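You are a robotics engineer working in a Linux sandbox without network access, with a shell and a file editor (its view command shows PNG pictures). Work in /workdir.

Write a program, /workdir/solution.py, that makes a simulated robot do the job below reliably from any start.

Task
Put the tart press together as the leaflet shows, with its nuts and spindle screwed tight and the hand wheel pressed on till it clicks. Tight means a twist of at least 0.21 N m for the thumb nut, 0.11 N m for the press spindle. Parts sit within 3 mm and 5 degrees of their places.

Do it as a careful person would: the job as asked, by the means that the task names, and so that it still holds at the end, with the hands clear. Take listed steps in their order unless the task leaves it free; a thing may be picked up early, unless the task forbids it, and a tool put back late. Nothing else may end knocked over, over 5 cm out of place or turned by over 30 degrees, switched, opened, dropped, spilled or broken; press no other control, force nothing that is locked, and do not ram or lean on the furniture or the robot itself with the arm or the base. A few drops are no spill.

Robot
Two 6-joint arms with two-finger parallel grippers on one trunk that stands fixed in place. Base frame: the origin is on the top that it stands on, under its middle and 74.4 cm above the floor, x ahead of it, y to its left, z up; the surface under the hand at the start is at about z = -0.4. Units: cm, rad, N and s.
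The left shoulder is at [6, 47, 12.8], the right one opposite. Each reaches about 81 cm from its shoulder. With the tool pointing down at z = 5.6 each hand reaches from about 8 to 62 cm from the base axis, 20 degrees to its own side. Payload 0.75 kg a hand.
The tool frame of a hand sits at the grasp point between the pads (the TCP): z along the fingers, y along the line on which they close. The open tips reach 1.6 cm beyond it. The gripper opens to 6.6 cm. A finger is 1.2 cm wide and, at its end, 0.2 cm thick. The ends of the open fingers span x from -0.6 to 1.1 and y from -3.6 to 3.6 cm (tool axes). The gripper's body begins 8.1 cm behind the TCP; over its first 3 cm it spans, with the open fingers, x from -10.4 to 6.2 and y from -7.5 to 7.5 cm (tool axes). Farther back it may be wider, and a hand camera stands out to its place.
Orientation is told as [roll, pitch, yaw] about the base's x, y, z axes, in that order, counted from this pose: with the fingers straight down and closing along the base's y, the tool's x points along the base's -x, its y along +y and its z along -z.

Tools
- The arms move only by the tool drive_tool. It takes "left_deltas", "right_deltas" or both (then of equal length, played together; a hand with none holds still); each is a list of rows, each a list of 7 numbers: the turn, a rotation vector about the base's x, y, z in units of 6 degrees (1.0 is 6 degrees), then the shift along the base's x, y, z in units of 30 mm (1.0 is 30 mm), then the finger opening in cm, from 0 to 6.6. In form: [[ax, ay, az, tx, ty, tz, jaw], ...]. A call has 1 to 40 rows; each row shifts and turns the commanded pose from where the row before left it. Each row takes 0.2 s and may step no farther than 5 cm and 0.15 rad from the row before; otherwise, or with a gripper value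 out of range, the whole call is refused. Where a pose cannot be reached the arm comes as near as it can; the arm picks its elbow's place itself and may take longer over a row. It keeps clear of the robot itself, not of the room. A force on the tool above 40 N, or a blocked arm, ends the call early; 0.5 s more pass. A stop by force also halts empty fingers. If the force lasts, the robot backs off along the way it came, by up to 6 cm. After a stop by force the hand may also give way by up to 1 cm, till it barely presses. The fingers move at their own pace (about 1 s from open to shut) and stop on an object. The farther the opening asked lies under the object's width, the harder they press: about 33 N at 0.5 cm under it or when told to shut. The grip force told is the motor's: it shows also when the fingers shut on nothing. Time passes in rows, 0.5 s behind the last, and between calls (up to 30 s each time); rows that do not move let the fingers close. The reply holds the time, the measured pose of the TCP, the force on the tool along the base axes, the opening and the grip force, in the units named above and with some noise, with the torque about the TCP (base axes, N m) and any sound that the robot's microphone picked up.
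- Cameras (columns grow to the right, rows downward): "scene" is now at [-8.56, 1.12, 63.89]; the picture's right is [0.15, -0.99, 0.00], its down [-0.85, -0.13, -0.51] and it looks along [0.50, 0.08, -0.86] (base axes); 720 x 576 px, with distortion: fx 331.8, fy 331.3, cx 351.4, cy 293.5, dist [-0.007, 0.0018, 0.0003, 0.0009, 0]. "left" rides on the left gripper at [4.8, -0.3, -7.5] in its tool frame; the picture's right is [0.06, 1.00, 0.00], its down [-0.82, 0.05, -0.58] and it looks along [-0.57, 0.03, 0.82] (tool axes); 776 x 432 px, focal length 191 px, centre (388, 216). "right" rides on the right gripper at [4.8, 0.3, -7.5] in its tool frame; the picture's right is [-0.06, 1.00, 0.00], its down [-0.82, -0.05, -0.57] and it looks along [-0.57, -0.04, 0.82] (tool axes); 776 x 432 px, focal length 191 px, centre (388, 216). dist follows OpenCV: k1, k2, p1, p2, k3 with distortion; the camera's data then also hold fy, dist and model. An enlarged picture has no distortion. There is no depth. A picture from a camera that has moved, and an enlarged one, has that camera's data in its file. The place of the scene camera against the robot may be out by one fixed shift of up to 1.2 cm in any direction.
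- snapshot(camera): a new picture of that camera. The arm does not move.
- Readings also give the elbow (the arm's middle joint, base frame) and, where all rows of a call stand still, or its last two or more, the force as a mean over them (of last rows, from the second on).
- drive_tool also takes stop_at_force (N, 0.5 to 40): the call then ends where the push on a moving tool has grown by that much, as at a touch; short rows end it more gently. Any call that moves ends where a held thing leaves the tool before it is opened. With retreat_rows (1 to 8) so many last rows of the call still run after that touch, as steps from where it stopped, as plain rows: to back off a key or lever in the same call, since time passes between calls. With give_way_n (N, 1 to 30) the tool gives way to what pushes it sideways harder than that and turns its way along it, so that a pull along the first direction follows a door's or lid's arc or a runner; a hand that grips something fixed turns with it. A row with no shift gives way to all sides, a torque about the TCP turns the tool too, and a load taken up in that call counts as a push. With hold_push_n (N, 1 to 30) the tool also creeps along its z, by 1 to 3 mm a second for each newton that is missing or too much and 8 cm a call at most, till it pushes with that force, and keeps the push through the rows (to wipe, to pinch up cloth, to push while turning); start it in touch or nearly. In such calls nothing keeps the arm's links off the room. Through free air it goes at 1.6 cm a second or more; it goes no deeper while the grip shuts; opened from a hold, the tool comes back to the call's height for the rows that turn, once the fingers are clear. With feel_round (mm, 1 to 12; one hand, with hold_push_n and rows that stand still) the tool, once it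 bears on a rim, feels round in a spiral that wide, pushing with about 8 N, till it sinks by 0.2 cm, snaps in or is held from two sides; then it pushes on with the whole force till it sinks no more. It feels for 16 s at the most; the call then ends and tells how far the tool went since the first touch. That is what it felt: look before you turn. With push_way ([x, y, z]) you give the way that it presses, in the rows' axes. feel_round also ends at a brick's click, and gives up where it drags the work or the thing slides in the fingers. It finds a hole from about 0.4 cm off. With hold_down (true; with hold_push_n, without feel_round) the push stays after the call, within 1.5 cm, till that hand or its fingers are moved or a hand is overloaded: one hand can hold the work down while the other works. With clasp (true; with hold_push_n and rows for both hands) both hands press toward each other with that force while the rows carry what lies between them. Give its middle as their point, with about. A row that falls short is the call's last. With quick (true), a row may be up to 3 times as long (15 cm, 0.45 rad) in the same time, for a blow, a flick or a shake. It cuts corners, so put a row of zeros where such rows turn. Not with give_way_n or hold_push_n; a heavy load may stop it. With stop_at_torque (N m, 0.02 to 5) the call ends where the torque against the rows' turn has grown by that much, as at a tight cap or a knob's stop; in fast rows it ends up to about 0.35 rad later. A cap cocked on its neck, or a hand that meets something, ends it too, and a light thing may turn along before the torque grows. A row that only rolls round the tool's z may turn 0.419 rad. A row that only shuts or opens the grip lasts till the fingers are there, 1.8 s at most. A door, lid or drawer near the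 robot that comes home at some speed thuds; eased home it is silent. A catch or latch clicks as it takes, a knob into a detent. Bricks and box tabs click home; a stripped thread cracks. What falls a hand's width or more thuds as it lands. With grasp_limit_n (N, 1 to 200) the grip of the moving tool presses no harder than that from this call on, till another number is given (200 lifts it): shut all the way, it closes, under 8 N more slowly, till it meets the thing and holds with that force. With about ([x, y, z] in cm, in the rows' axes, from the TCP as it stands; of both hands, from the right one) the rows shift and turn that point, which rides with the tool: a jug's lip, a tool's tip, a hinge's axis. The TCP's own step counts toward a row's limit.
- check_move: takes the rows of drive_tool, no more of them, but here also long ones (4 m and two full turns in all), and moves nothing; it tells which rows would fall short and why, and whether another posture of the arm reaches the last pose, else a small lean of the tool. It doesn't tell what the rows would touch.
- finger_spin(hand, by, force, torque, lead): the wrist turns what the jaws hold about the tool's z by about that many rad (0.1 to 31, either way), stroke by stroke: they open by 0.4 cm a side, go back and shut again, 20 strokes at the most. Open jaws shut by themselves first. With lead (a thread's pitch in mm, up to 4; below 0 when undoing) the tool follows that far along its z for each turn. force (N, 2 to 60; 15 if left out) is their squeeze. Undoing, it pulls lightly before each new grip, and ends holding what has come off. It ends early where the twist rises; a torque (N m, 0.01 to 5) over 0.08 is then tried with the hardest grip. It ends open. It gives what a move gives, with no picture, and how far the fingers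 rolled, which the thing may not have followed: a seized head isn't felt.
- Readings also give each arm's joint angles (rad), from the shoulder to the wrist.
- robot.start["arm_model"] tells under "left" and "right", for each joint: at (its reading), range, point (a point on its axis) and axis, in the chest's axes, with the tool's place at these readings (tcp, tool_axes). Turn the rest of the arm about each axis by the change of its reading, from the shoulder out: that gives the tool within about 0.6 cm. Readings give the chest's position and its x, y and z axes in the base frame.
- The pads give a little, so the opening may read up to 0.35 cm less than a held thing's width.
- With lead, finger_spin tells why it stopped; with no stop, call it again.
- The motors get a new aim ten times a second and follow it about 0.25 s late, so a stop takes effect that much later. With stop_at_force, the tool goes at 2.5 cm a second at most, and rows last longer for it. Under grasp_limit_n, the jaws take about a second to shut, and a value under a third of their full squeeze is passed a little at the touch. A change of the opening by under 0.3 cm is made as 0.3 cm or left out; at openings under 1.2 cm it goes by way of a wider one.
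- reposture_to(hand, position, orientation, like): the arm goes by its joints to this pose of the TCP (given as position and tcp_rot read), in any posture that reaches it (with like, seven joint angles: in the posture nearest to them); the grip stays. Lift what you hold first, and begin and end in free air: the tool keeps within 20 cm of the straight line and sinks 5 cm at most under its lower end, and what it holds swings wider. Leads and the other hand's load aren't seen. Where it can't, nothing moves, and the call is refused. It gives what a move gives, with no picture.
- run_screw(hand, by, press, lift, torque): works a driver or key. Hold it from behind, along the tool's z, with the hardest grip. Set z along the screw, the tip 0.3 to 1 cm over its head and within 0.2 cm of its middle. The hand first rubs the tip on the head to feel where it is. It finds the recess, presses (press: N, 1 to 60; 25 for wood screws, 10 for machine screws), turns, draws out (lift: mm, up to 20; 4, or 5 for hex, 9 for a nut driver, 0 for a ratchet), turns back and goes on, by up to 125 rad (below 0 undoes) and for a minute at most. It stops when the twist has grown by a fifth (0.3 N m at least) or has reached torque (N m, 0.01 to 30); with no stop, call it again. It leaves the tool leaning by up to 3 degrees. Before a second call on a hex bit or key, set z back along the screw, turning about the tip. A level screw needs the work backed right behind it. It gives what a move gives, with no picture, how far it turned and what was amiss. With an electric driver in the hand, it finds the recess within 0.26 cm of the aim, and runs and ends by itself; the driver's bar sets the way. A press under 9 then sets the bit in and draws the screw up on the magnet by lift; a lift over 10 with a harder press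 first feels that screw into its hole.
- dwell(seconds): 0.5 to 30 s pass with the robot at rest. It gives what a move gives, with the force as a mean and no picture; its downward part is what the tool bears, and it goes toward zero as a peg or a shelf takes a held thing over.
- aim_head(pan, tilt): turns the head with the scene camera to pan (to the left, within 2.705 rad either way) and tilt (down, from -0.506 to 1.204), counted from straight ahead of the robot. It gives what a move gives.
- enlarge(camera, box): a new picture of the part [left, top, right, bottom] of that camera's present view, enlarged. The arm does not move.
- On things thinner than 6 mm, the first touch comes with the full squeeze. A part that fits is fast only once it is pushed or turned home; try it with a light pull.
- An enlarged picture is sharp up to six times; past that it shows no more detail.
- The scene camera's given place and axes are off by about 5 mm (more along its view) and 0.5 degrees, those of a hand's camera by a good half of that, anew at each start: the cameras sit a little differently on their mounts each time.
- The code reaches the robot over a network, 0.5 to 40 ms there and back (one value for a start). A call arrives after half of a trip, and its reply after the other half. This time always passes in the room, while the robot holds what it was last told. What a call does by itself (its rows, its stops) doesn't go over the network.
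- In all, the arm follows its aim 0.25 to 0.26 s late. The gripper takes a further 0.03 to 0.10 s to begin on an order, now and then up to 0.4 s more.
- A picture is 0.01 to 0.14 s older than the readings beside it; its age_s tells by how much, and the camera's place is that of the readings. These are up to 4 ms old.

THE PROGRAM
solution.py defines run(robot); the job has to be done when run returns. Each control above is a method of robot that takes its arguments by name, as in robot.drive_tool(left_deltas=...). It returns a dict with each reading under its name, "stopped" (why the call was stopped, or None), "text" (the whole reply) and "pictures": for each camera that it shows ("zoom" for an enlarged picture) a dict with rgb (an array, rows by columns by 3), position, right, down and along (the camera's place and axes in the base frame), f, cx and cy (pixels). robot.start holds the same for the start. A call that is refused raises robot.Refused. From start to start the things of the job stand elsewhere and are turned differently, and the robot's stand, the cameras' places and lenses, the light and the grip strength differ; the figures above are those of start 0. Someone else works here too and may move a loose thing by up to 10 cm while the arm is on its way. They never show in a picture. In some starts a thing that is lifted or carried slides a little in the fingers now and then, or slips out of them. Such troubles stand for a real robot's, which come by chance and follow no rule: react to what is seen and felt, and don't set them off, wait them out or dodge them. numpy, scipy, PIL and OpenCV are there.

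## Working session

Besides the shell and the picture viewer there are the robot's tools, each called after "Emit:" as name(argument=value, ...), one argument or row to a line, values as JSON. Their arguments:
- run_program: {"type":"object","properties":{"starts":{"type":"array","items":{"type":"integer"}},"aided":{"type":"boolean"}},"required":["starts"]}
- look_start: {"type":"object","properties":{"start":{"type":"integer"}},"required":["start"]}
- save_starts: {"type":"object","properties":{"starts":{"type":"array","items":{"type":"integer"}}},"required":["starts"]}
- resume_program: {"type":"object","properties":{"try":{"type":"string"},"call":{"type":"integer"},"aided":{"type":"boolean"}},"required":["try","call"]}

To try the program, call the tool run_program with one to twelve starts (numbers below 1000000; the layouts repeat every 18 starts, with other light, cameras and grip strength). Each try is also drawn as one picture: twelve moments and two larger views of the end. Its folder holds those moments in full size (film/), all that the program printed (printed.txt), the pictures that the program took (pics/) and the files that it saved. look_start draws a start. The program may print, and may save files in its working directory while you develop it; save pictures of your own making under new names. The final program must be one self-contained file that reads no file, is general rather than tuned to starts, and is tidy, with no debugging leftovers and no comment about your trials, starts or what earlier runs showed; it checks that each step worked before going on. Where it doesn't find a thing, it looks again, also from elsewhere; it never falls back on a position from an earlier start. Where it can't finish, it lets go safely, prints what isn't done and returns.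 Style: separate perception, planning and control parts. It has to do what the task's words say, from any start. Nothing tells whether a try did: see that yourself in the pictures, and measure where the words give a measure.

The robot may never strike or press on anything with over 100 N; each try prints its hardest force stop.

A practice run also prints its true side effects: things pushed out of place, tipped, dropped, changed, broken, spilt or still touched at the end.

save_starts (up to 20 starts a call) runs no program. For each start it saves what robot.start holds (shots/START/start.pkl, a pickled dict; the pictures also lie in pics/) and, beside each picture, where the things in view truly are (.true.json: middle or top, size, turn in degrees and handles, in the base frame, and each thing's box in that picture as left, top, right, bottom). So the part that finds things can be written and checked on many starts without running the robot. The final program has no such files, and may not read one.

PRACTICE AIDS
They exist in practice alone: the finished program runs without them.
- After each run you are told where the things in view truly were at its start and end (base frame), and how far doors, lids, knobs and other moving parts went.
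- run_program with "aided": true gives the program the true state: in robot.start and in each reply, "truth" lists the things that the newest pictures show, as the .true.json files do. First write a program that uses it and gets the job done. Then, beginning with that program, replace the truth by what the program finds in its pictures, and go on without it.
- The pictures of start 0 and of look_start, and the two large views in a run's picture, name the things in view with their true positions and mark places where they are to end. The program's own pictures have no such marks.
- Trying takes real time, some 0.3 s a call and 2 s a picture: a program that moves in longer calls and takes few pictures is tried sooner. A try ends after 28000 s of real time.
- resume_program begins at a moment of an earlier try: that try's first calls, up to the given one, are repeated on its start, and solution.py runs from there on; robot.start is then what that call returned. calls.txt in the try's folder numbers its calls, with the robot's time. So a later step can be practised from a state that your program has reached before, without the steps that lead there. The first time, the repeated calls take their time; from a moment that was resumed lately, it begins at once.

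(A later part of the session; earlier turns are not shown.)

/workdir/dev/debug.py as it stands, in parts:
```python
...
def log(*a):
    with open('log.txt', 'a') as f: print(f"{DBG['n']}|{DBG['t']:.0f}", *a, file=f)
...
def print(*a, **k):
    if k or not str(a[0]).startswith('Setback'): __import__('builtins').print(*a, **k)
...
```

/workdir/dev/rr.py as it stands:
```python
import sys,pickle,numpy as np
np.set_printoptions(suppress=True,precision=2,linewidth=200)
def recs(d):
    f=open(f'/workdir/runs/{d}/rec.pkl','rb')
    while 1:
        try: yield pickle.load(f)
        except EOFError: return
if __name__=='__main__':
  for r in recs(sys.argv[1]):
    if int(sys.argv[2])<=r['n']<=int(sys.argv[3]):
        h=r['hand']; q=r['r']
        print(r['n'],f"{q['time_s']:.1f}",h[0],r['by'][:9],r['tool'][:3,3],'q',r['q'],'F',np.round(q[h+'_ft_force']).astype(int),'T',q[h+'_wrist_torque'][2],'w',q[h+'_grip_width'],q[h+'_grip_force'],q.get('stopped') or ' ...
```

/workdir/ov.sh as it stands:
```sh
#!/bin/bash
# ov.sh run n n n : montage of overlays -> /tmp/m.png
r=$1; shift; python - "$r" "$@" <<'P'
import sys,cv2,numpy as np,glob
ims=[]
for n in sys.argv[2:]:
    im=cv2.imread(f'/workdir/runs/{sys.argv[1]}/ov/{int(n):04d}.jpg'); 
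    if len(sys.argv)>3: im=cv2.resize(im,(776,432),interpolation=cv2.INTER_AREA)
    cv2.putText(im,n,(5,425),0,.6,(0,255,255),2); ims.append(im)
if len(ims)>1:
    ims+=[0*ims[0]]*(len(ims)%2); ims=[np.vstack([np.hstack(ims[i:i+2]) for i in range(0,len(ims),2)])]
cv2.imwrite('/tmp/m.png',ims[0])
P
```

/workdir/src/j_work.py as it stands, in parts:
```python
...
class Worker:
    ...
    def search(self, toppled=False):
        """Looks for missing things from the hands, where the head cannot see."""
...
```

View /workdir/runs/052_start134/film.png

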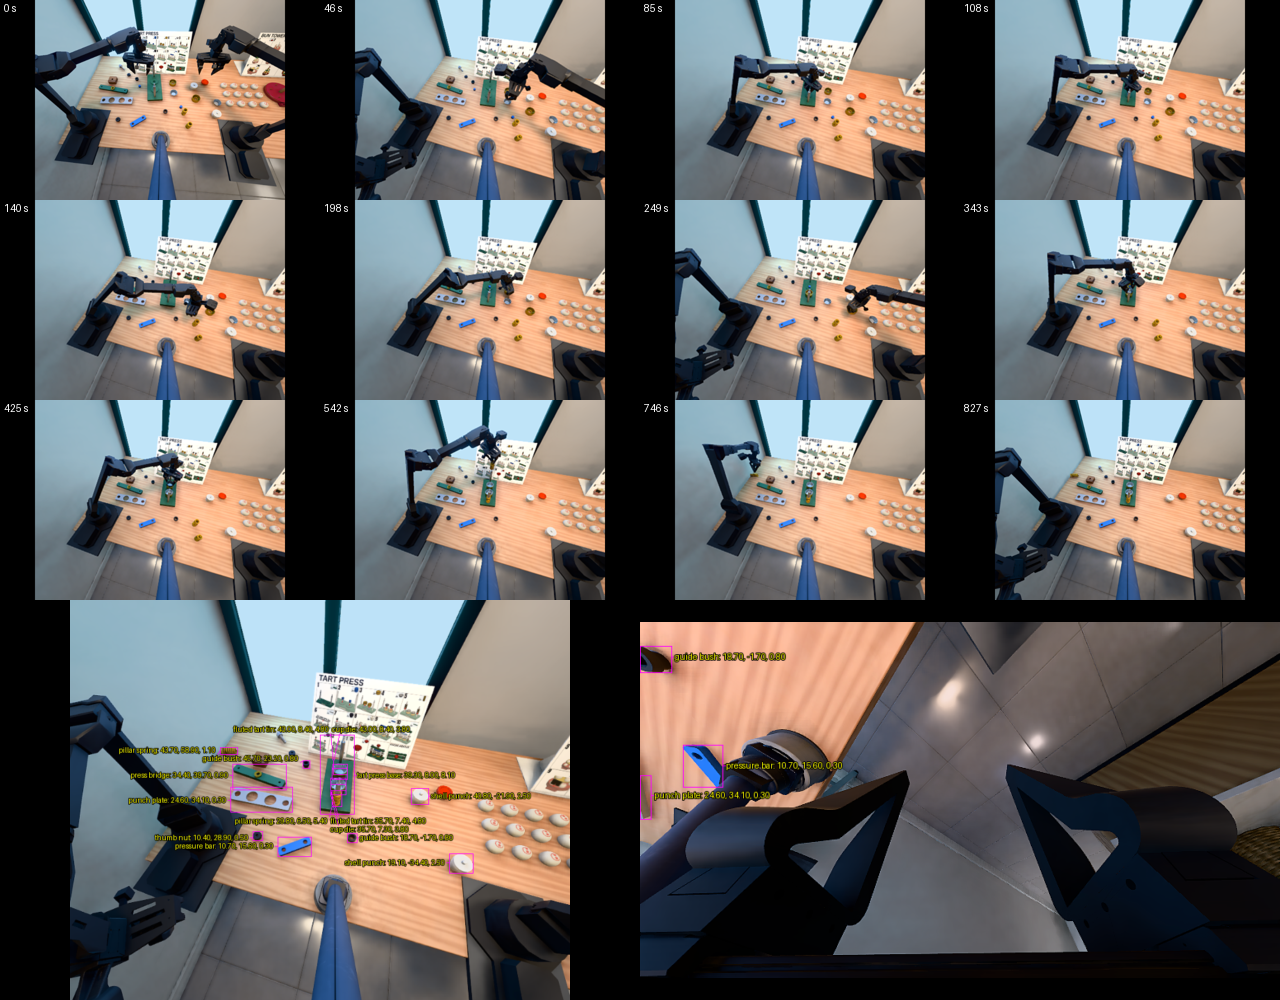

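```bash
cd /workdir && ./ov.sh 052_start134 390 399 411 431 444 447 460 473; cd dev; python rr.py 052_start134 384 456 | cut -c1-200
```

```text
385 530.3 l send [48.66  9.62 23.31] q [-0.7   0.49  0.92 -0.05  1.35 -0.05] F [ 18 -15   7] T 0.0 w 2.72 15.1  
386 531.2 l nudge [48.75  9.68 23.2 ] q [-0.7   0.49  0.92 -0.05  1.34 -0.05] F [ 17 -15   6] T -0.01 w 2.72 14.9  
387 532.2 l nudge [48.76  9.7  22.73] q [-0.7   0.48  0.94 -0.05  1.33 -0.05] F [ 18 -16   6] T 0.03 w 2.72 14.9  
388 533.1 l nudge [48.75  9.71 22.55] q [-0.7   0.48  0.95 -0.05  1.32 -0.05] F [ 17 -16   6] T 0.05 w 2.72 15.1  
389 534.0 l nudge [48.77  9.77 22.28] q [-0.7   0.48  0.96 -0.05  1.31 -0.05] F [ 18 -15   6] T -0.04 w 2.72 15.2  
391 535.2 l nudge [48.76  9.74 21.99] q [-0.7   0.48  0.98 -0.05  1.3  -0.05] F [ 18 -15   6] T 0.03 w 2.72 15.2  
392 536.1 l nudge [48.71  9.8  21.74] q [-0.7   0.47  0.99 -0.05  1.29 -0.05] F [ 17 -15   6] T 0.0 w 2.72 14.5  
393 537.0 l nudge [48.71  9.8  21.55] q [-0.7   0.47  1.   -0.05  1.28 -0.05] F [ 15 -13   5] T 0.02 w 2.72 15.1  
394 537.9 l nudge [48.69  9.81 21.3 ] q [-0.7   0.47  1.01 -0.05  1.27 -0.05] F [ 16 -15   5] T 0.02 w 2.72 14.9  
395 539.3 l send [48.84  9.66 21.11] q [-0.7   0.46  1.03 -0.05  1.24 -0.05] F [ 7 -6 16] T -0.02 w 2.72 14.9  
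396 540.8 l send [48.69  9.63 23.12] q [-0.7   0.47  0.95 -0.05  1.31 -0.06] F [-15  12  -8] T 0.0 w 2.72 15.3  
397 541.7 l nudge [48.69  9.61 22.86] q [-0.7   0.47  0.96 -0.05  1.3  -0.06] F [ 5 -4  6] T -0.02 w 2.72 15.4  
398 542.6 l nudge [48.66  9.63 22.04] q [-0.7   0.47  0.99 -0.05  1.29 -0.06] F [ 8 -8  6] T 0.03 w 2.72 15.0  
400 543.8 l nudge [48.73  9.62 21.81] q [-0.7   0.47  1.   -0.05  1.28 -0.06] F [ 7 -6  5] T 0.02 w 2.72 15.0  
401 544.7 l nudge [48.77  9.64 21.52] q [-0.7   0.47  1.   -0.05  1.27 -0.05] F [ 7 -6  5] T 0.04 w 2.72 15.2  
402 545.6 l nudge [48.77  9.63 21.18] q [-0.7   0.47  1.02 -0.05  1.26 -0.05] F [ 8 -7  5] T 0.01 w 2.72 14.5  
403 547.0 l send [48.64  9.77 21.12] q [-0.7   0.44  1.08 -0.05  1.2  -0.06] F [ 13 -10   9] T -0.03 w 2.72 14.7  
404 548.3 l send [48.63  9.7  21.06] q [-0.7   0.44  1.09 -0.05  1.19 -0.06] F [-11   9   4] T -0.05 w 2.72 15.1  
405 549.6 l send [48.61  9.71 21.04] q [-0.7   0.44  1.09 -0.05  1.19 -0.06] F [-6  5  8] T 0.06 w 2.72 15.0  
406 551.2 l send [48.49  9.86 22.73] q [-0.7   0.44  1.03 -0.05  1.25 -0.06] F [-13  11  -8] T 0.01 w 2.72 15.3  
407 552.1 l nudge [48.57  9.74 22.67] q [-0.7   0.44  1.02 -0.05  1.25 -0.06] F [-14  12  -8] T -0.04 w 2.72 15.4  
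408 553.0 l nudge [48.67  9.67 22.71] q [-0.7   0.44  1.02 -0.05  1.25 -0.06] F [0 1 2] T -0.01 w 2.72 15.4  
409 553.9 l nudge [48.68  9.67 22.41] q [-0.7   0.44  1.03 -0.05  1.24 -0.06] F [ 2 -3  5] T 0.03 w 2.72 14.5  
410 554.8 l nudge [48.66  9.68 21.95] q [-0.7   0.44  1.04 -0.05  1.23 -0.06] F [ 4 -4  4] T -0.01 w 2.72 15.1  
412 556.0 l nudge [48.67  9.77 21.42] q [-0.7   0.44  1.06 -0.05  1.22 -0.06] F [ 6 -5  4] T 0.04 w 2.72 15.2  
413 557.3 l send [48.75  9.73 21.01] q [-0.7   0.43  1.09 -0.05  1.18 -0.05] F [ 8 -8 17] T 0.01 w 2.72 15.1  
414 558.3 l bear_down [48.76  9.74 21.  ] q [-0.7   0.43  1.1  -0.05  1.17 -0.06] F [-1  1  9] T -0.02 w 2.72 14.8  
415 559.6 l send [48.71  9.79 20.97] q [-0.7   0.43  1.1  -0.05  1.17 -0.05] F [ 4 -3 14] T 0.01 w 2.72 15.0  
416 560.5 l bear_down [48.7   9.77 20.75] q [-0.7   0.43  1.1  -0.05  1.17 -0.05] F [ 7 -6 18] T -0.04 w 2.72 15.0  
417 561.4 l nudge [48.73  9.76 20.6 ] q [-0.7   0.43  1.11 -0.05  1.16 -0.05] F [ 6 -4 18] T 0.02 w 2.72 15.5  
418 562.4 l bear_down [48.77  9.73 20.55] q [-0.7   0.43  1.11 -0.05  1.16 -0.05] F [ 3 -2 18] T -0.04 w 2.72 14.8  
419 563.3 l bear_down [48.77  9.73 20.28] q [-0.7   0.44  1.11 -0.05  1.16 -0.05] F [ 0  2 16] T -0.03 w 2.74 15.5  
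420 564.2 l nudge [48.83  9.65 20.04] q [-0.7   0.44  1.11 -0.05  1.15 -0.05] F [ 1 -1 19] T 0.0 w 2.74 16.1  
421 565.1 l nudge [48.72  9.76 17.67] q [-0.7   0.47  1.14 -0.05  1.14 -0.05] F [ 4 -3  7] T 0.01 w 2.72 15.0  
422 566.6 l send [48.76  9.73 17.26] q [-0.7   0.44  1.21 -0.05  1.06 -0.06] F [ 16 -13   5] T -0.02 w 2.72 15.4  
423 568.0 l send [48.79  9.69 16.88] q [-0.7   0.44  1.22 -0.05  1.04 -0.05] F [-2  1  6] T -0.03 w 2.72 15.2  
424 569.3 l send [48.81  9.65 16.4 ] q [-0.7   0.44  1.23 -0.05  1.03 -0.06] F [-2  0  5] T -0.02 w 2.72 15.7  
425 570.6 l send [48.84  9.61 15.67] q [-0.7   0.45  1.24 -0.05  1.02 -0.05] F [ 4 -5  6] T -0.04 w 2.72 14.3  
426 572.9 l send [48.9   9.63 22.95] q [-0.7   0.46  0.98 -0.05  1.27 -0.06] F [-15  12  -9] T -0.02 w 2.72 15.4  
427 574.9 l new [48.9   9.63 22.95] q [-0.7   0.46  0.98 -0.05  1.27 -0.06] F [-15  12  -8] T -0.01 w 2.72 15.0  
428 576.7 l send [48.9   9.65 26.05] q [-0.7   0.49  0.83 -0.05  1.4  -0.06] F [-14  14 -11] T -0.03 w 2.72 14.4  
429 577.6 l send [48.9   9.64 26.05] q [-0.7   0.49  0.83 -0.05  1.4  -0.06] F [-16  14 -11] T -0.03 w 2.72 14.5  
430 585.1 l send [44.96 54.44 10.98] q [ 0.01  0.18  1.82  0.4   1.17 -1.77] F [13  0 -2] T 0.11 w 2.72 14.7  
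432 586.8 l send [44.84 54.52  9.06] q [ 0.01  0.2   1.85  0.41  1.11 -1.79] F [2 1 5] T 0.1 w 2.72 15.1  
433 587.7 l nudge [44.91 54.55  8.75] q [ 0.01  0.21  1.85  0.41  1.11 -1.8 ] F [1 0 3] T 0.12 w 2.72 14.8  
434 588.6 l nudge [45.05 54.52  8.48] q [ 0.01  0.22  1.85  0.41  1.1  -1.8 ] F [1 0 4] T 0.1 w 2.72 15.1  
435 589.5 l nudge [45.09 54.52  8.16] q [ 0.01  0.22  1.86  0.41  1.09 -1.81] F [2 0 3] T 0.12 w 2.72 15.3  
436 590.5 l nudge [44.98 54.52  7.88] q [ 0.01  0.22  1.87  0.41  1.08 -1.81] F [2 1 5] T 0.1 w 2.72 14.9  
437 591.4 l nudge [44.99 54.5   7.63] q [ 0.01  0.23  1.87  0.42  1.07 -1.81] F [ 2 -1  5] T 0.14 w 2.72 15.5  
438 592.3 l nudge [45.03 54.44  7.38] q [ 0.01  0.23  1.87  0.42  1.07 -1.82] F [0 0 4] T 0.07 w 2.72 15.1  
439 593.2 l nudge [44.9  54.43  7.  ] q [ 0.01  0.24  1.88  0.42  1.06 -1.83] F [1 0 4] T 0.14 w 2.72 14.9  
440 594.1 l nudge [45.02 54.44  6.71] q [ 0.01  0.24  1.88  0.42  1.05 -1.83] F [3 1 4] T 0.12 w 2.72 14.8  
441 595.0 l nudge [45.02 54.44  6.47] q [ 0.01  0.25  1.88  0.42  1.04 -1.83] F [2 0 5] T 0.11 w 2.72 15.1  
442 596.2 l send [45.04 54.43  6.46] q [ 0.01  0.25  1.89  0.42  1.04 -1.83] F [4 0 4] T 0.1 w 4.12 0.1  
443 597.9 l send [44.92 54.53 10.04] q [ 0.01  0.19  1.84  0.4   1.14 -1.78] F [ 1  0 -8] T -0.12 w 4.12 0.0  
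445 604.6 l send [44.99 54.61 10.61] q [0.02 0.24 1.74 0.37 1.28 1.16] F [-7  0  0] T 0.09 w 4.12 0.1  
448 606.2 l send [44.78 56.11 10.48] q [0.07 0.24 1.75 0.36 1.26 1.21] F [14  0  0] T 0.06 w 4.12 0.1  
449 607.8 l send [44.58 56.23  8.12] q [0.07 0.26 1.8  0.37 1.19 1.18] F [-1  0  3] T 0.07 w 4.12 0.0  
450 608.7 l nudge [44.67 56.24  7.86] q [0.07 0.27 1.8  0.37 1.18 1.18] F [0 0 5] T 0.08 w 4.12 0.1  
451 609.6 l nudge [44.71 56.22  7.59] q [0.07 0.27 1.8  0.37 1.17 1.18] F [2 0 4] T 0.1 w 4.12 0.0  
452 610.5 l nudge [44.69 56.21  7.31] q [0.07 0.28 1.81 0.38 1.16 1.17] F [1 1 5] T 0.11 w 4.12 0.1  
453 611.4 l nudge [44.62 56.23  6.93] q [0.07 0.28 1.81 0.38 1.15 1.17] F [0 1 4] T 0.11 w 4.12 0.1  
454 612.2 l send [44.61 56.28  6.93] q [0.07 0.28 1.81 0.38 1.16 1.17] F [8 0 1] T 0.02 w 4.12 0.0  
455 614.7 l send [44.56 56.31  6.89] q [0.07 0.28 1.82 0.38 1.15 1.16] F [10  1  0] T 0.15 w 0.0 0.0  
456 615.4 l send [44.59 56.35  6.9 ] q [0.07 0.28 1.82 0.39 1.15 1.17] F [ 6  0 -1] T 0.01 w 0.0 0.0  
```

View /tmp/m.png

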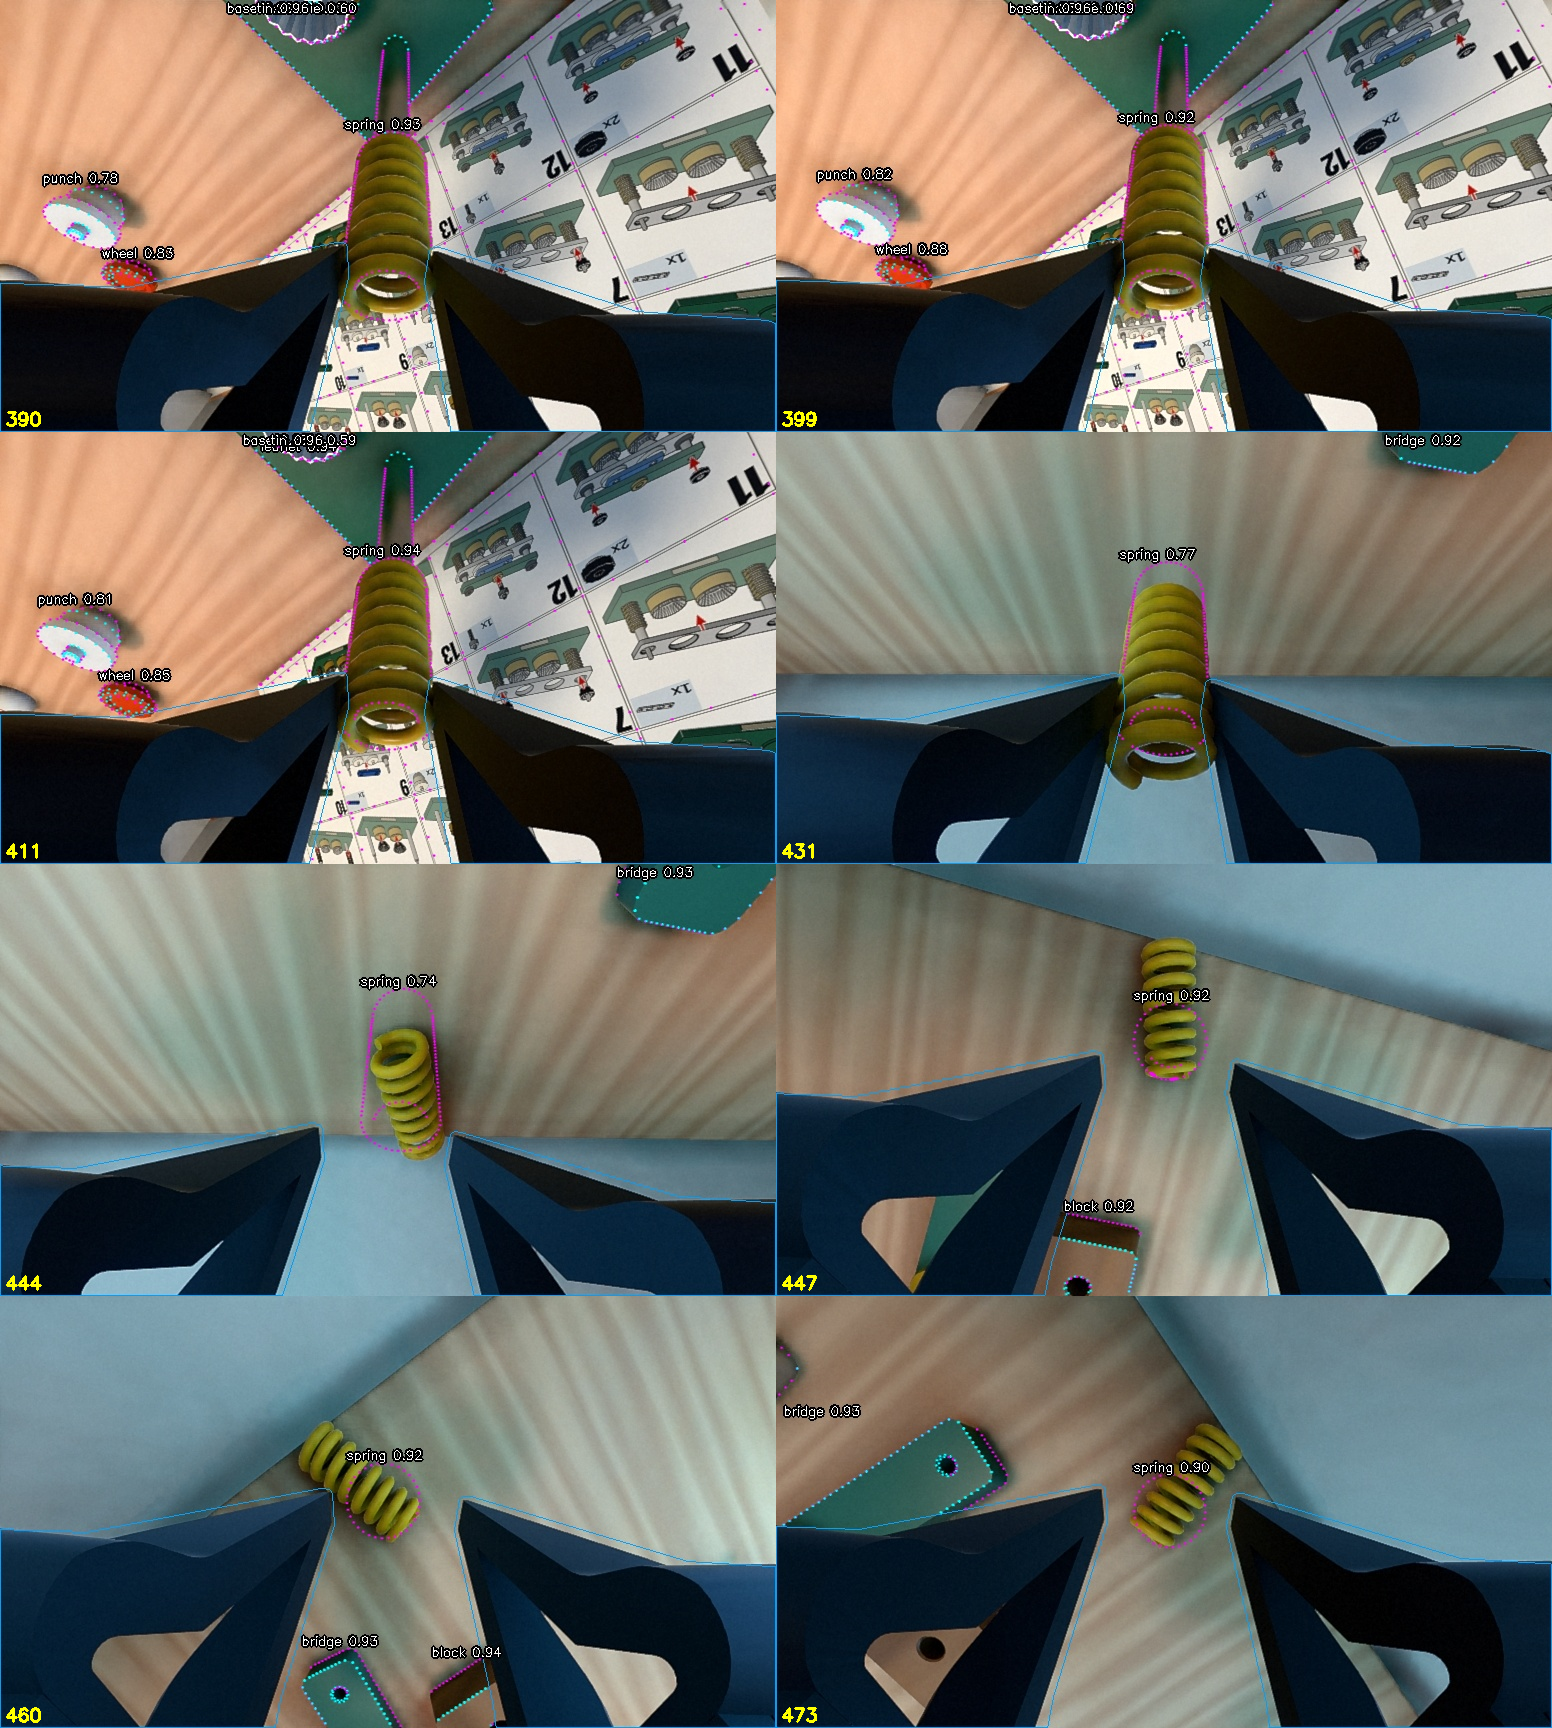

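```bash
cd /workdir && cat dev/debug.py | head -90; cat > /tmp/st.py <<'E'
import re,glob,collections,numpy as np
S=collections.defaultdict(list); A=collections.defaultdict(list)
for f in sorted(glob.glob('/workdir/runs/0[45]*/log.txt')):
    if f.split('/')[3][:3] not in('041','042','043','050','051','052'): continue
    kind=None;n=0;held=False
    for l in open(f):
        m=re.search(r'STEP (\w+) (-?[\d.]+)',l)
        if m: kind=m[1]
        if ' look ' in l:
            m=re.findall(r'(\w+) (\d\.\d\d) \[',l)
            if len(m)>1: S[m[-1][0]].append(float(m[-1][1]))
            n+=1
        if ' took ' in l: n=0
        m=re.search(r'put (\w+) on base',l)
        if m or "doesn't go home" in l: A[kind].append((n,f.split('/')[3],l.split('|')[0]))
for k,v in S.items(): print(k,len(v),np.percentile(v,[0.5,1,2,5,20,50,90]).round(2))
for k,v in A.items(): print(k,sorted(collections.Counter(x[0] for x in v).items()),[x for x in v if x[0]>4][-8:])
print(sorted(S['spring'])[:40])
E
python /tmp/st.py
```

```text
# ---- development hooks
import pickle, time, traceback, os, sys
np.set_printoptions(suppress=True, linewidth=200, precision=2)
DBG = dict(n=0, t0=time.time(), t=0, pic=0)
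def log(*a):
    with open('log.txt', 'a') as f: print(f"{DBG['n']}|{DBG['t']:.0f}", *a, file=f)
class Spy:
    def __init__(s, r): s.r = r; s.start = r.start; s.Refused = r.Refused
    def __getattr__(s, name):
        def f(**k):
            DBG['n'] += 1; r = getattr(s.r, name)(**k); DBG['t'] = r.get('time_s', DBG['t'])
            odd = {a: b for a, b in r.items() if not a.startswith(('left', 'right', 'chest', 'head', 'time', 'text', 'pictures', 'truth', 'stopped', 'stops so'))}
            if r.get('stopped') or odd and name not in ('enlarge', 'snapshot') or 'sound' in r['text'] or 'hear' in r['text']:
                log('!', name, {a: b for a, b in k.items() if 'deltas' not in a}, r.get('stopped'), odd, r['text'].split('time_s')[0][:400])
            if 'truth' in r: DBG['truth'] = r['truth']
            return r
        return f
def draw(w, pic, met):
    im = pic.rgb.copy(); back = inverse(w.camera(pic))
    cv2.drawContours(im, cv2.findContours(pic.covered, cv2.RETR_LIST, cv2.CHAIN_APPROX_SIMPLE)[0], -1, (0, 160, 255), 1)
    for t in w.known():
        e = w.shown_edges(pic, t.shape, w.pose(t), t)[0]
        if not len(e): continue
        px = pic.pixels(carried(back @ w.pose(t), e[:, :3]))
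        for p, k in zip(px, e[:, 9]): cv2.circle(im, tuple(np.rint(p * 8).astype(int)), 5, (255, 0, 255) if k == 1 else (0, 255, 255), -1, cv2.LINE_AA, 3)
        if t in met:
            for c, k in (((0, 0, 0), 3), ((255, 255, 255), 1)): cv2.putText(im, f'{t.kind} {met[t]:.2f}', (int(px[:, 0].min()), max(12, int(px[:, 1].min()) - 3)), 0, .42, c, k)
    os.makedirs('ov', exist_ok=True); cv2.imwrite(f"ov/{DBG['n']:04d}.jpg", im[..., ::-1])
def wrap(cls, name, before=None, after=None):
    old = getattr(cls, name)
    def new(self, *a, **k):
        c = before(self, *a, **k) if before else None
        r = old(self, *a, **k)
        if after: after(self, r, c, *a, **k)
        return r
    setattr(cls, name, new)
U = np.array([10, 10, 10, 57.3, 57.3, 57.3])
def f1(v): return '[' + ' '.join(f'{x:.1f}' for x in v) + ']'
def told(T): return f1(np.r_[T[:3, 3] * 10, np.degrees(np.arcsin(T[:2, 2])), np.degrees(yaw_of(T))])
wrap(Worker, 'picture', after=lambda s, r, c, *a, **k: DBG.update(last=r))
def after_look(s, r, c, hand, focus=(), *a, **k):
    draw(s.world, DBG['last'], r); w = s.world
    log('  look', 'tool', f1(twist_between(c[0], hand.tool) * U), f"base {r.get(w.base, 0):.2f}", f1((twist_between(c[1], w.pose(w.base)) * U)[[0, 1, 5]]), *[f"{t.kind} {r.get(t, 0):.2f} {f1(twist_between(p, t.local) * U)}" for t, p in zip(focus, c[2])])
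wrap(Worker, 'look', lambda s, hand, focus=(), *a, **k: (hand.tool, s.world.pose(s.world.base), [t.local for t in focus]), after_look)
def after_detect(s, r, c, view, *a, **k):
    pic = view.picture
    draw(s.world, pic, {}); log('detect', pic.camera, 'missing', [t.kind for t in s.world.things if not t.known], 'new', *[f'{t.kind}{f1(s.world.pose(t)[:2, 3])}{t.score:.2f}' for t in s.world.known() if t not in c])
wrap(Worker, 'detect', lambda s, *a, **k: s.world.known(), after_detect)
wrap(Worker, 'calibrate', after=lambda s, r, c, h: log('calibrated', h.name, np.degrees(s.world.mean[s.world.slots['offsets', h.name]]), s.world.mean[s.world.slots['mount', h.name]] * U, s.world.doubt(h.name) * U))
wrap(Worker, 'descend', lambda s, *a: DBG['n'], lambda s, r, c, h, t, p, z, *a: log('  desc', DBG['n'] - c, f'to {z:.2f} got {r:.2f}', f1((h.miss(t, p) * U)[[0, 1, 3, 4, 5]]), f1(h.reply[h.name + '_ft_force'])))
wrap(Fitter, 'grip', lambda s, t, c, *a: log('take', t.kind, c.hand, f'cost {c.cost:.1f}', told(c.tool), f1(s.room(s.hands[c.hand]).solve(c.tool))), lambda s, r, c, t, *a: log('  took', f'{r.opening:.2f}', r.reply[r.name + '_grip_force']))
wrap(Fitter, 'release', lambda s, h, *a: h.load, lambda s, r, c, *a: log('put', c.kind, c.holder and 'on ' + getattr(c.holder, 'kind', 'hand'), told(c.local)))
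def rec(s, r, c, control, **k):
    with open('rec.pkl', 'ab') as f: pickle.dump(dict(n=DBG['n'], hand=s.name, control=control, by=sys._getframe(3).f_code.co_name, aim=s.aim.copy(), q=s.angles.copy(), tool=s.tool, load=s.load and s.load.kind, r={a: b for a, b in r.items() if a not in ('pictures', 'truth')}, k=k), f)
wrap(Hand, 'call', after=rec)
wrap(World, 'forget', lambda s, t: log('FORGET', t.kind, told(s.pose(t))))
_si = Setback.__init__
def _sinit(s, *a): _si(s, *a); log('SETBACK', *a)
Setback.__init__ = _sinit
def save(s, *a, **k):
    w = s.world; ix = lambda h: w.things.index(h) if isinstance(h, Thing) else h
    os.makedirs('st', exist_ok=True); log('STEP', *[getattr(x, 'kind', x) for x in a])
    pickle.dump(dict(n=DBG['n'], start=s.robot.start if not os.path.exists('st/first.pkl') else None, mean=w.mean, cov=w.covariance, angles=w.angles, openings=w.openings, things=[(ix(t.holder), t.local, t.known, t.place) for t in w.things], terrain=(w.heights, w.bare), hands={n: (h.aim, h.jaw) for n, h in s.hands.items()}, done=getattr(s, 'done', None)), open(f"st/{DBG['n']}.pkl", 'wb'))
    if not os.path.exists('st/first.pkl'): os.link(f"st/{DBG['n']}.pkl", 'st/first.pkl')
def restore(robot, path):
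    d = pickle.load(open(path, 'rb')); robot.start = pickle.load(open(os.path.dirname(path) + '/first.pkl', 'rb'))['start']; s = Fitter(robot); w = s.world
    w.mean, w.covariance, w.angles, w.openings, (w.heights, w.bare), DBG['n'] = d['mean'], d['cov'], d['angles'], d['openings'], d['terrain'], d['n']
    if d['done'] is not None: s.done = d['done']
    for t, (h, t.local, t.known, t.place) in zip(w.things, d['things']): t.holder = w.things[h] if isinstance(h, int) else h
    for n, h in s.hands.items(): h.aim, h.jaw = d['hands'][n]
    w.clutter = (w.heights > 0) | morphed(w.heights == WALL, cv2.MORPH_DILATE, 4)
    for t in w.things:
        if not t.known: s.in_doubt = True
        t.handled = not t.known or bool(t.holder)
    return s
wrap(Fitter, 'accomplish', lambda s, st, x: save(s, st, x))
wrap(Fitter, 'recover', after=lambda s, *a: save(s, 'recovered'))
wrap(Fitter, 'tighten', lambda s, *a: DBG['n'], lambda s, r, c, h, t, *a: log('tighten', r, DBG['n'] - c, h.twist, told(t.local), f'lean {np.degrees(angle_between(-h.tool[:3, 2], UP)):.0f}', f1(h.angles)))
wrap(Worker, 'rummage', lambda s, t, *a, **k: t.score, lambda s, r, c, t, *a, **k: t.score > c and log('RUMMAGED', t.kind, told(t.local), t.score))
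wrap(Fitter, 'steady', lambda s, *a: DBG['n'], lambda s, r, c, *a: DBG['n'] - c > 1 and log('  steady', DBG['n'] - c))
wrap(Fitter, 'press', after=lambda s, r, c, t, *a: log('pressed', told(t.local)))
def print(*a, **k):
    if k or not str(a[0]).startswith('Setback'): __import__('builtins').print(*a, **k)
wrap(Fitter, 'assemble', after=lambda s, *a: save(s))
_run = run
def run(robot):
    try:
        if RESUME: (globals().get('experiment') or Fitter.assemble)(restore(Spy(robot), RESUME))
bridge 269 [0.5  0.79 0.83 0.86 0.89 0.91 0.92]
nut 1590 [0.87 0.88 0.88 0.89 0.9  0.91 0.92]
spindle 1117 [0.81 0.83 0.84 0.86 0.88 0.89 0.92]
wheel 436 [0.88 0.89 0.9  0.9  0.92 0.92 0.94]
peg 620 [0.21 0.76 0.83 0.85 0.88 0.9  0.92]
die 628 [0.17 0.45 0.82 0.83 0.86 0.88 0.91]
tin 634 [0.64 0.83 0.94 0.94 0.95 0.96 0.96]
spring 698 [0.65 0.77 0.86 0.91 0.93 0.94 0.95]
plate 281 [0.53 0.54 0.73 0.82 0.86 0.88 0.9 ]
bush 666 [0.78 0.8  0.81 0.83 0.86 0.88 0.91]
punch 701 [0.79 0.79 0.81 0.83 0.86 0.88 0.9 ]
bar 246 [0.85 0.85 0.87 0.88 0.89 0.91 0.92]
bridge [(4, 49), (5, 2), (6, 1)] [(6, '043_start73', '754'), (5, '050_start96', '672'), (5, '051_start128', '707')]
nut [(4, 102), (5, 2)] [(5, '042_start63', '802'), (5, '043_start77', '767')]
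spindle [(4, 52)] []
wheel [(4, 52)] []
peg [(4, 98), (5, 2)] [(5, '051_start129', '90'), (5, '051_start132', '81')]
die [(4, 98), (5, 1), (6, 1)] [(6, '051_start130', '199'), (5, '051_start141', '194')]
tin [(4, 100)] []
spring [(4, 97), (5, 3), (6, 1)] [(5, '042_start61', '455'), (5, '042_start62', '380'), (6, '042_start69', '376'), (5, '052_start134', '426')]
plate [(4, 45), (5, 4)] [(5, '043_start84', '447'), (5, '043_start85', '400'), (5, '043_start86', '417'), (5, '050_start105', '475')]
bush [(4, 97), (5, 1)] [(5, '043_start86', '473')]
punch [(4, 98)] []
bar [(4, 49)] []
[0.44, 0.57, 0.63, 0.65, 0.65, 0.74, 0.77, 0.77, 0.78, 0.79, 0.81, 0.83, 0.85, 0.86, 0.86, 0.87, 0.88, 0.89, 0.89, 0.89, 0.89, 0.89, 0.9, 0.9, 0.9, 0.9, 0.9, 0.9, 0.9, 0.91, 0.91, 0.91, 0.91, 0.91, 0.91, 0.91, 0.91, 0.91, 0.91, 0.91]
```

```bash
cd /workdir/dev && python rr.py 052_start137 0 2000 | grep -n -B8 -A4 "limit" | cut -c1-230; grep -E "^(12[0-9][0-9])\|" ../runs/052_start137/log.txt | cut -c1-200 | tail -22
```

```text
63-86 158.0 r nudge [38.97 -1.24  5.81] q [ 0.93  0.81  0.9   0.07  1.43 -1.23] F [-4 -6 10] T 0.0 w 1.1 2.4  
64-87 159.0 r nudge [38.97 -1.24  5.81] q [ 0.93  0.81  0.9   0.07  1.43 -1.23] F [-6 -8 11] T -0.04 w 1.1 2.6  
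65-88 159.9 r nudge [38.99 -1.22  5.82] q [ 0.93  0.81  0.9   0.07  1.43 -1.23] F [-2 -2 18] T -0.06 w 1.18 4.0  
66-89 160.9 r nudge [39.01 -1.21  5.82] q [ 0.93  0.8   0.9   0.07  1.42 -1.23] F [ 2  2 21] T -0.06 w 1.22 5.3  
67-90 161.9 r bear_down [39.   -1.22  5.82] q [ 0.93  0.8   0.91  0.07  1.41 -1.23] F [ 1  2 25] T -0.01 w 1.22 5.5  
68-91 162.8 r bear_down [39.   -1.22  5.82] q [ 0.93  0.8   0.91  0.07  1.42 -1.23] F [-16 -21  18] T -0.04 w 1.22 5.8  
69-92 163.8 r nudge [39.01 -1.22  5.83] q [ 0.93  0.8   0.91  0.07  1.42 -1.23] F [-6 -8 24] T -0.02 w 1.22 6.1  
70-93 164.7 r nudge [39.03 -1.22  5.83] q [ 0.93  0.8   0.91  0.07  1.41 -1.23] F [ 0  2 32] T 0.0 w 1.25 7.5  
71:94 166.0 r bear_down [39.04 -1.21  5.82] q [ 0.93  0.8   0.91  0.07  1.41 -1.23] F [6 8 5] T 0.01 w 1.06 0.9 stopped in row 2 (right hand): the force on the tool passed its limit at 40 N (the readings are from after the stop); 
72-95 167.2 r send [39.24 -1.    7.85] q [ 0.93  0.78  0.88  0.07  1.44 -1.23] F [ 4  5 -4] T 0.02 w 1.06 0.0  
73-96 168.5 r send [39.23 -0.97  7.93] q [ 0.93  0.78  0.88  0.07  1.44 -1.23] F [-1 -1 -6] T -0.03 w 3.15 0.0  
74-97 170.3 r send [39.44 -0.75 12.36] q [ 0.93  0.77  0.75  0.07  1.56 -1.23] F [ 0  0 -7] T 0.03 w 3.15 0.0  
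75-99 177.2 r send [-17.2  -27.74  23.05] q [ 2.44 -0.2   1.81  0.06  1.56  0.  ] F [ 8 -5 -4] T 0.0 w 3.15 0.2  
--
417-493 697.9 r bear_down [38.97 -7.31 13.3 ] q [ 0.86  0.58  1.06  0.06  1.53 -0.29] F [-7 -9 12] T -0.02 w 2.24 0.1  
418-494 698.8 r nudge [38.97 -7.31 13.3 ] q [ 0.86  0.58  1.06  0.06  1.53 -0.29] F [-1 -2 18] T 0.0 w 2.24 0.1  
419-495 699.8 r nudge [38.98 -7.3  13.22] q [ 0.86  0.58  1.06  0.06  1.53 -0.29] F [ 3  4 26] T 0.04 w 2.24 0.1  
420-496 700.7 r bear_down [38.98 -7.3  13.22] q [ 0.86  0.58  1.06  0.07  1.53 -0.29] F [ 3  4 30] T -0.01 w 2.24 0.1  
421-497 701.7 r bear_down [38.99 -7.3  13.22] q [ 0.86  0.58  1.06  0.07  1.53 -0.29] F [-3 -2 27] T 0.0 w 2.24 0.1  
422-498 702.6 r nudge [38.98 -7.29 13.22] q [ 0.86  0.58  1.06  0.07  1.53 -0.29] F [-11 -11  23] T 0.01 w 2.24 0.0  
423-499 703.6 r nudge [38.98 -7.29 13.22] q [ 0.86  0.58  1.06  0.07  1.53 -0.29] F [-4 -6 30] T -0.03 w 2.24 0.1  
424-500 704.5 r nudge [38.98 -7.29 13.22] q [ 0.86  0.58  1.06  0.07  1.53 -0.29] F [-2 -2 33] T 0.02 w 2.24 0.0  
425:501 705.5 r nudge [38.99 -7.31 13.22] q [ 0.86  0.57  1.07  0.07  1.52 -0.29] F [-2 -2  0] T 0.0 w 2.24 0.1 stopped in row 2 (right hand): the force on the tool passed its limit at 40 N (the readings are from after the stop); 
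426-502 706.7 r send [39.08 -7.23 15.13] q [ 0.86  0.56  1.03  0.07  1.56 -0.29] F [ 4  4 -4] T 0.04 w 2.24 0.1  
427-503 708.0 r send [39.13 -7.2  15.48] q [ 0.86  0.56  1.02  0.07  1.57 -0.29] F [-2 -3 -6] T 0.01 w 4.26 0.1  
428-504 709.8 r send [39.25 -7.1  19.76] q [ 0.86  0.56  0.87  0.07  1.69 -0.29] F [-12 -15  -7] T -0.03 w 4.26 0.0  
429-506 715.9 r send [-17.24 -27.66  23.01] q [ 2.44 -0.21  1.81  0.06  1.56  0.  ] F [ 8 -6 -4] T 0.0 w 4.26 0.0  
1237|1686   look tool [0.0 -0.0 0.0 -0.0 0.0 -0.0] base 0.00 [-0.0 0.0 -0.0] wheel 0.94 [-0.0 0.1 -0.0 0.5 0.3 0.0]
1239|1694   look tool [-0.0 -0.2 -0.3 0.1 0.0 -0.0] base 0.93 [0.0 0.1 -0.0] wheel 0.92 [0.0 -0.1 -0.1 -0.2 0.0 0.0]
1244|1699   desc 5 to 0.60 got 0.55 [0.5 0.1 0.2 -0.0 0.0] [0.5 0.2 4.2]
1248|1703   desc 4 to -0.80 got 0.06 [0.4 -1.1 -0.4 0.0 -0.4] [1.2 5.6 16.5]
1252|1707   look tool [0.3 -0.0 0.2 -0.0 0.0 -0.0] base 0.92 [-0.3 -0.2 -0.0] wheel 0.92 [0.6 0.8 0.0 -0.0 0.0 0.0]
1252|1707 put wheel None [149.6 0.9 0.0 -0.0 0.0 58.7]
1252|1707 take wheel left cost 2.2 [149.3 2.3 29.4 5.2 -23.4 102.8] [-1.4 0.3 1.9 0.0 0.6 -0.1]
1255|1718   look tool [-0.1 0.2 0.6 0.1 -0.0 0.0] base 0.85 [0.2 0.1 -0.0] wheel 0.94 [-0.7 -1.0 0.0 0.0 -0.0 -0.0]
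1260|1724   desc 5 to 0.00 got -0.07 [0.0 -0.7 0.0 -0.1 0.1] [-0.1 -1.5 5.6]
1262|1726   took 5.43 32.8
1264|1727   look tool [-0.1 0.3 0.2 -0.0 -0.0 0.0] base 0.87 [0.0 0.1 -0.0] wheel 0.92 [-0.2 0.0 0.1 0.1 0.2 0.0]
1266|1732   look tool [-0.2 0.1 -0.1 -0.1 0.1 -0.3] base 0.93 [0.2 -0.0 -0.0] wheel 0.91 [0.1 -0.1 0.1 -0.1 -0.1 -0.0]
1269|1735   desc 3 to 2.10 got 2.06 [-0.2 -0.7 0.0 -0.0 0.0] [12.9 -16.3 5.5]
1270|1735   look tool [-0.3 -0.1 -0.1 -0.0 0.0 -0.0] base 0.93 [0.0 -0.0 0.0] wheel 0.92 [-0.1 -0.1 -0.0 -0.2 0.2 0.0]
1273|1738   desc 3 to 1.20 got 1.22 [0.0 -0.7 -0.0 0.1 0.1] [13.0 -17.0 4.0]
1276|1741   desc 3 to -0.60 got 0.22 [-1.0 1.3 0.2 0.2 0.1] [6.1 -6.5 15.9]
1284|1749 ! drive_tool {} None {'heard': 'snap'} 
1284|1749   desc 8 to -0.60 got 0.11 [-1.7 1.4 0.9 0.9 0.2] [-2.4 4.0 27.7]
1288|1754   look tool [0.1 0.1 -0.1 -0.0 0.0 -0.1] base 0.91 [0.3 0.2 -0.0] wheel 0.93 [-0.1 -0.6 1.6 -0.1 -0.4 0.0]
1288|1754 put wheel on base [0.6 -0.1 186.6 -0.4 0.1 0.1]
1288|1754 STEP
1289|1759 END real 2607 cpu 153 MB 382
```

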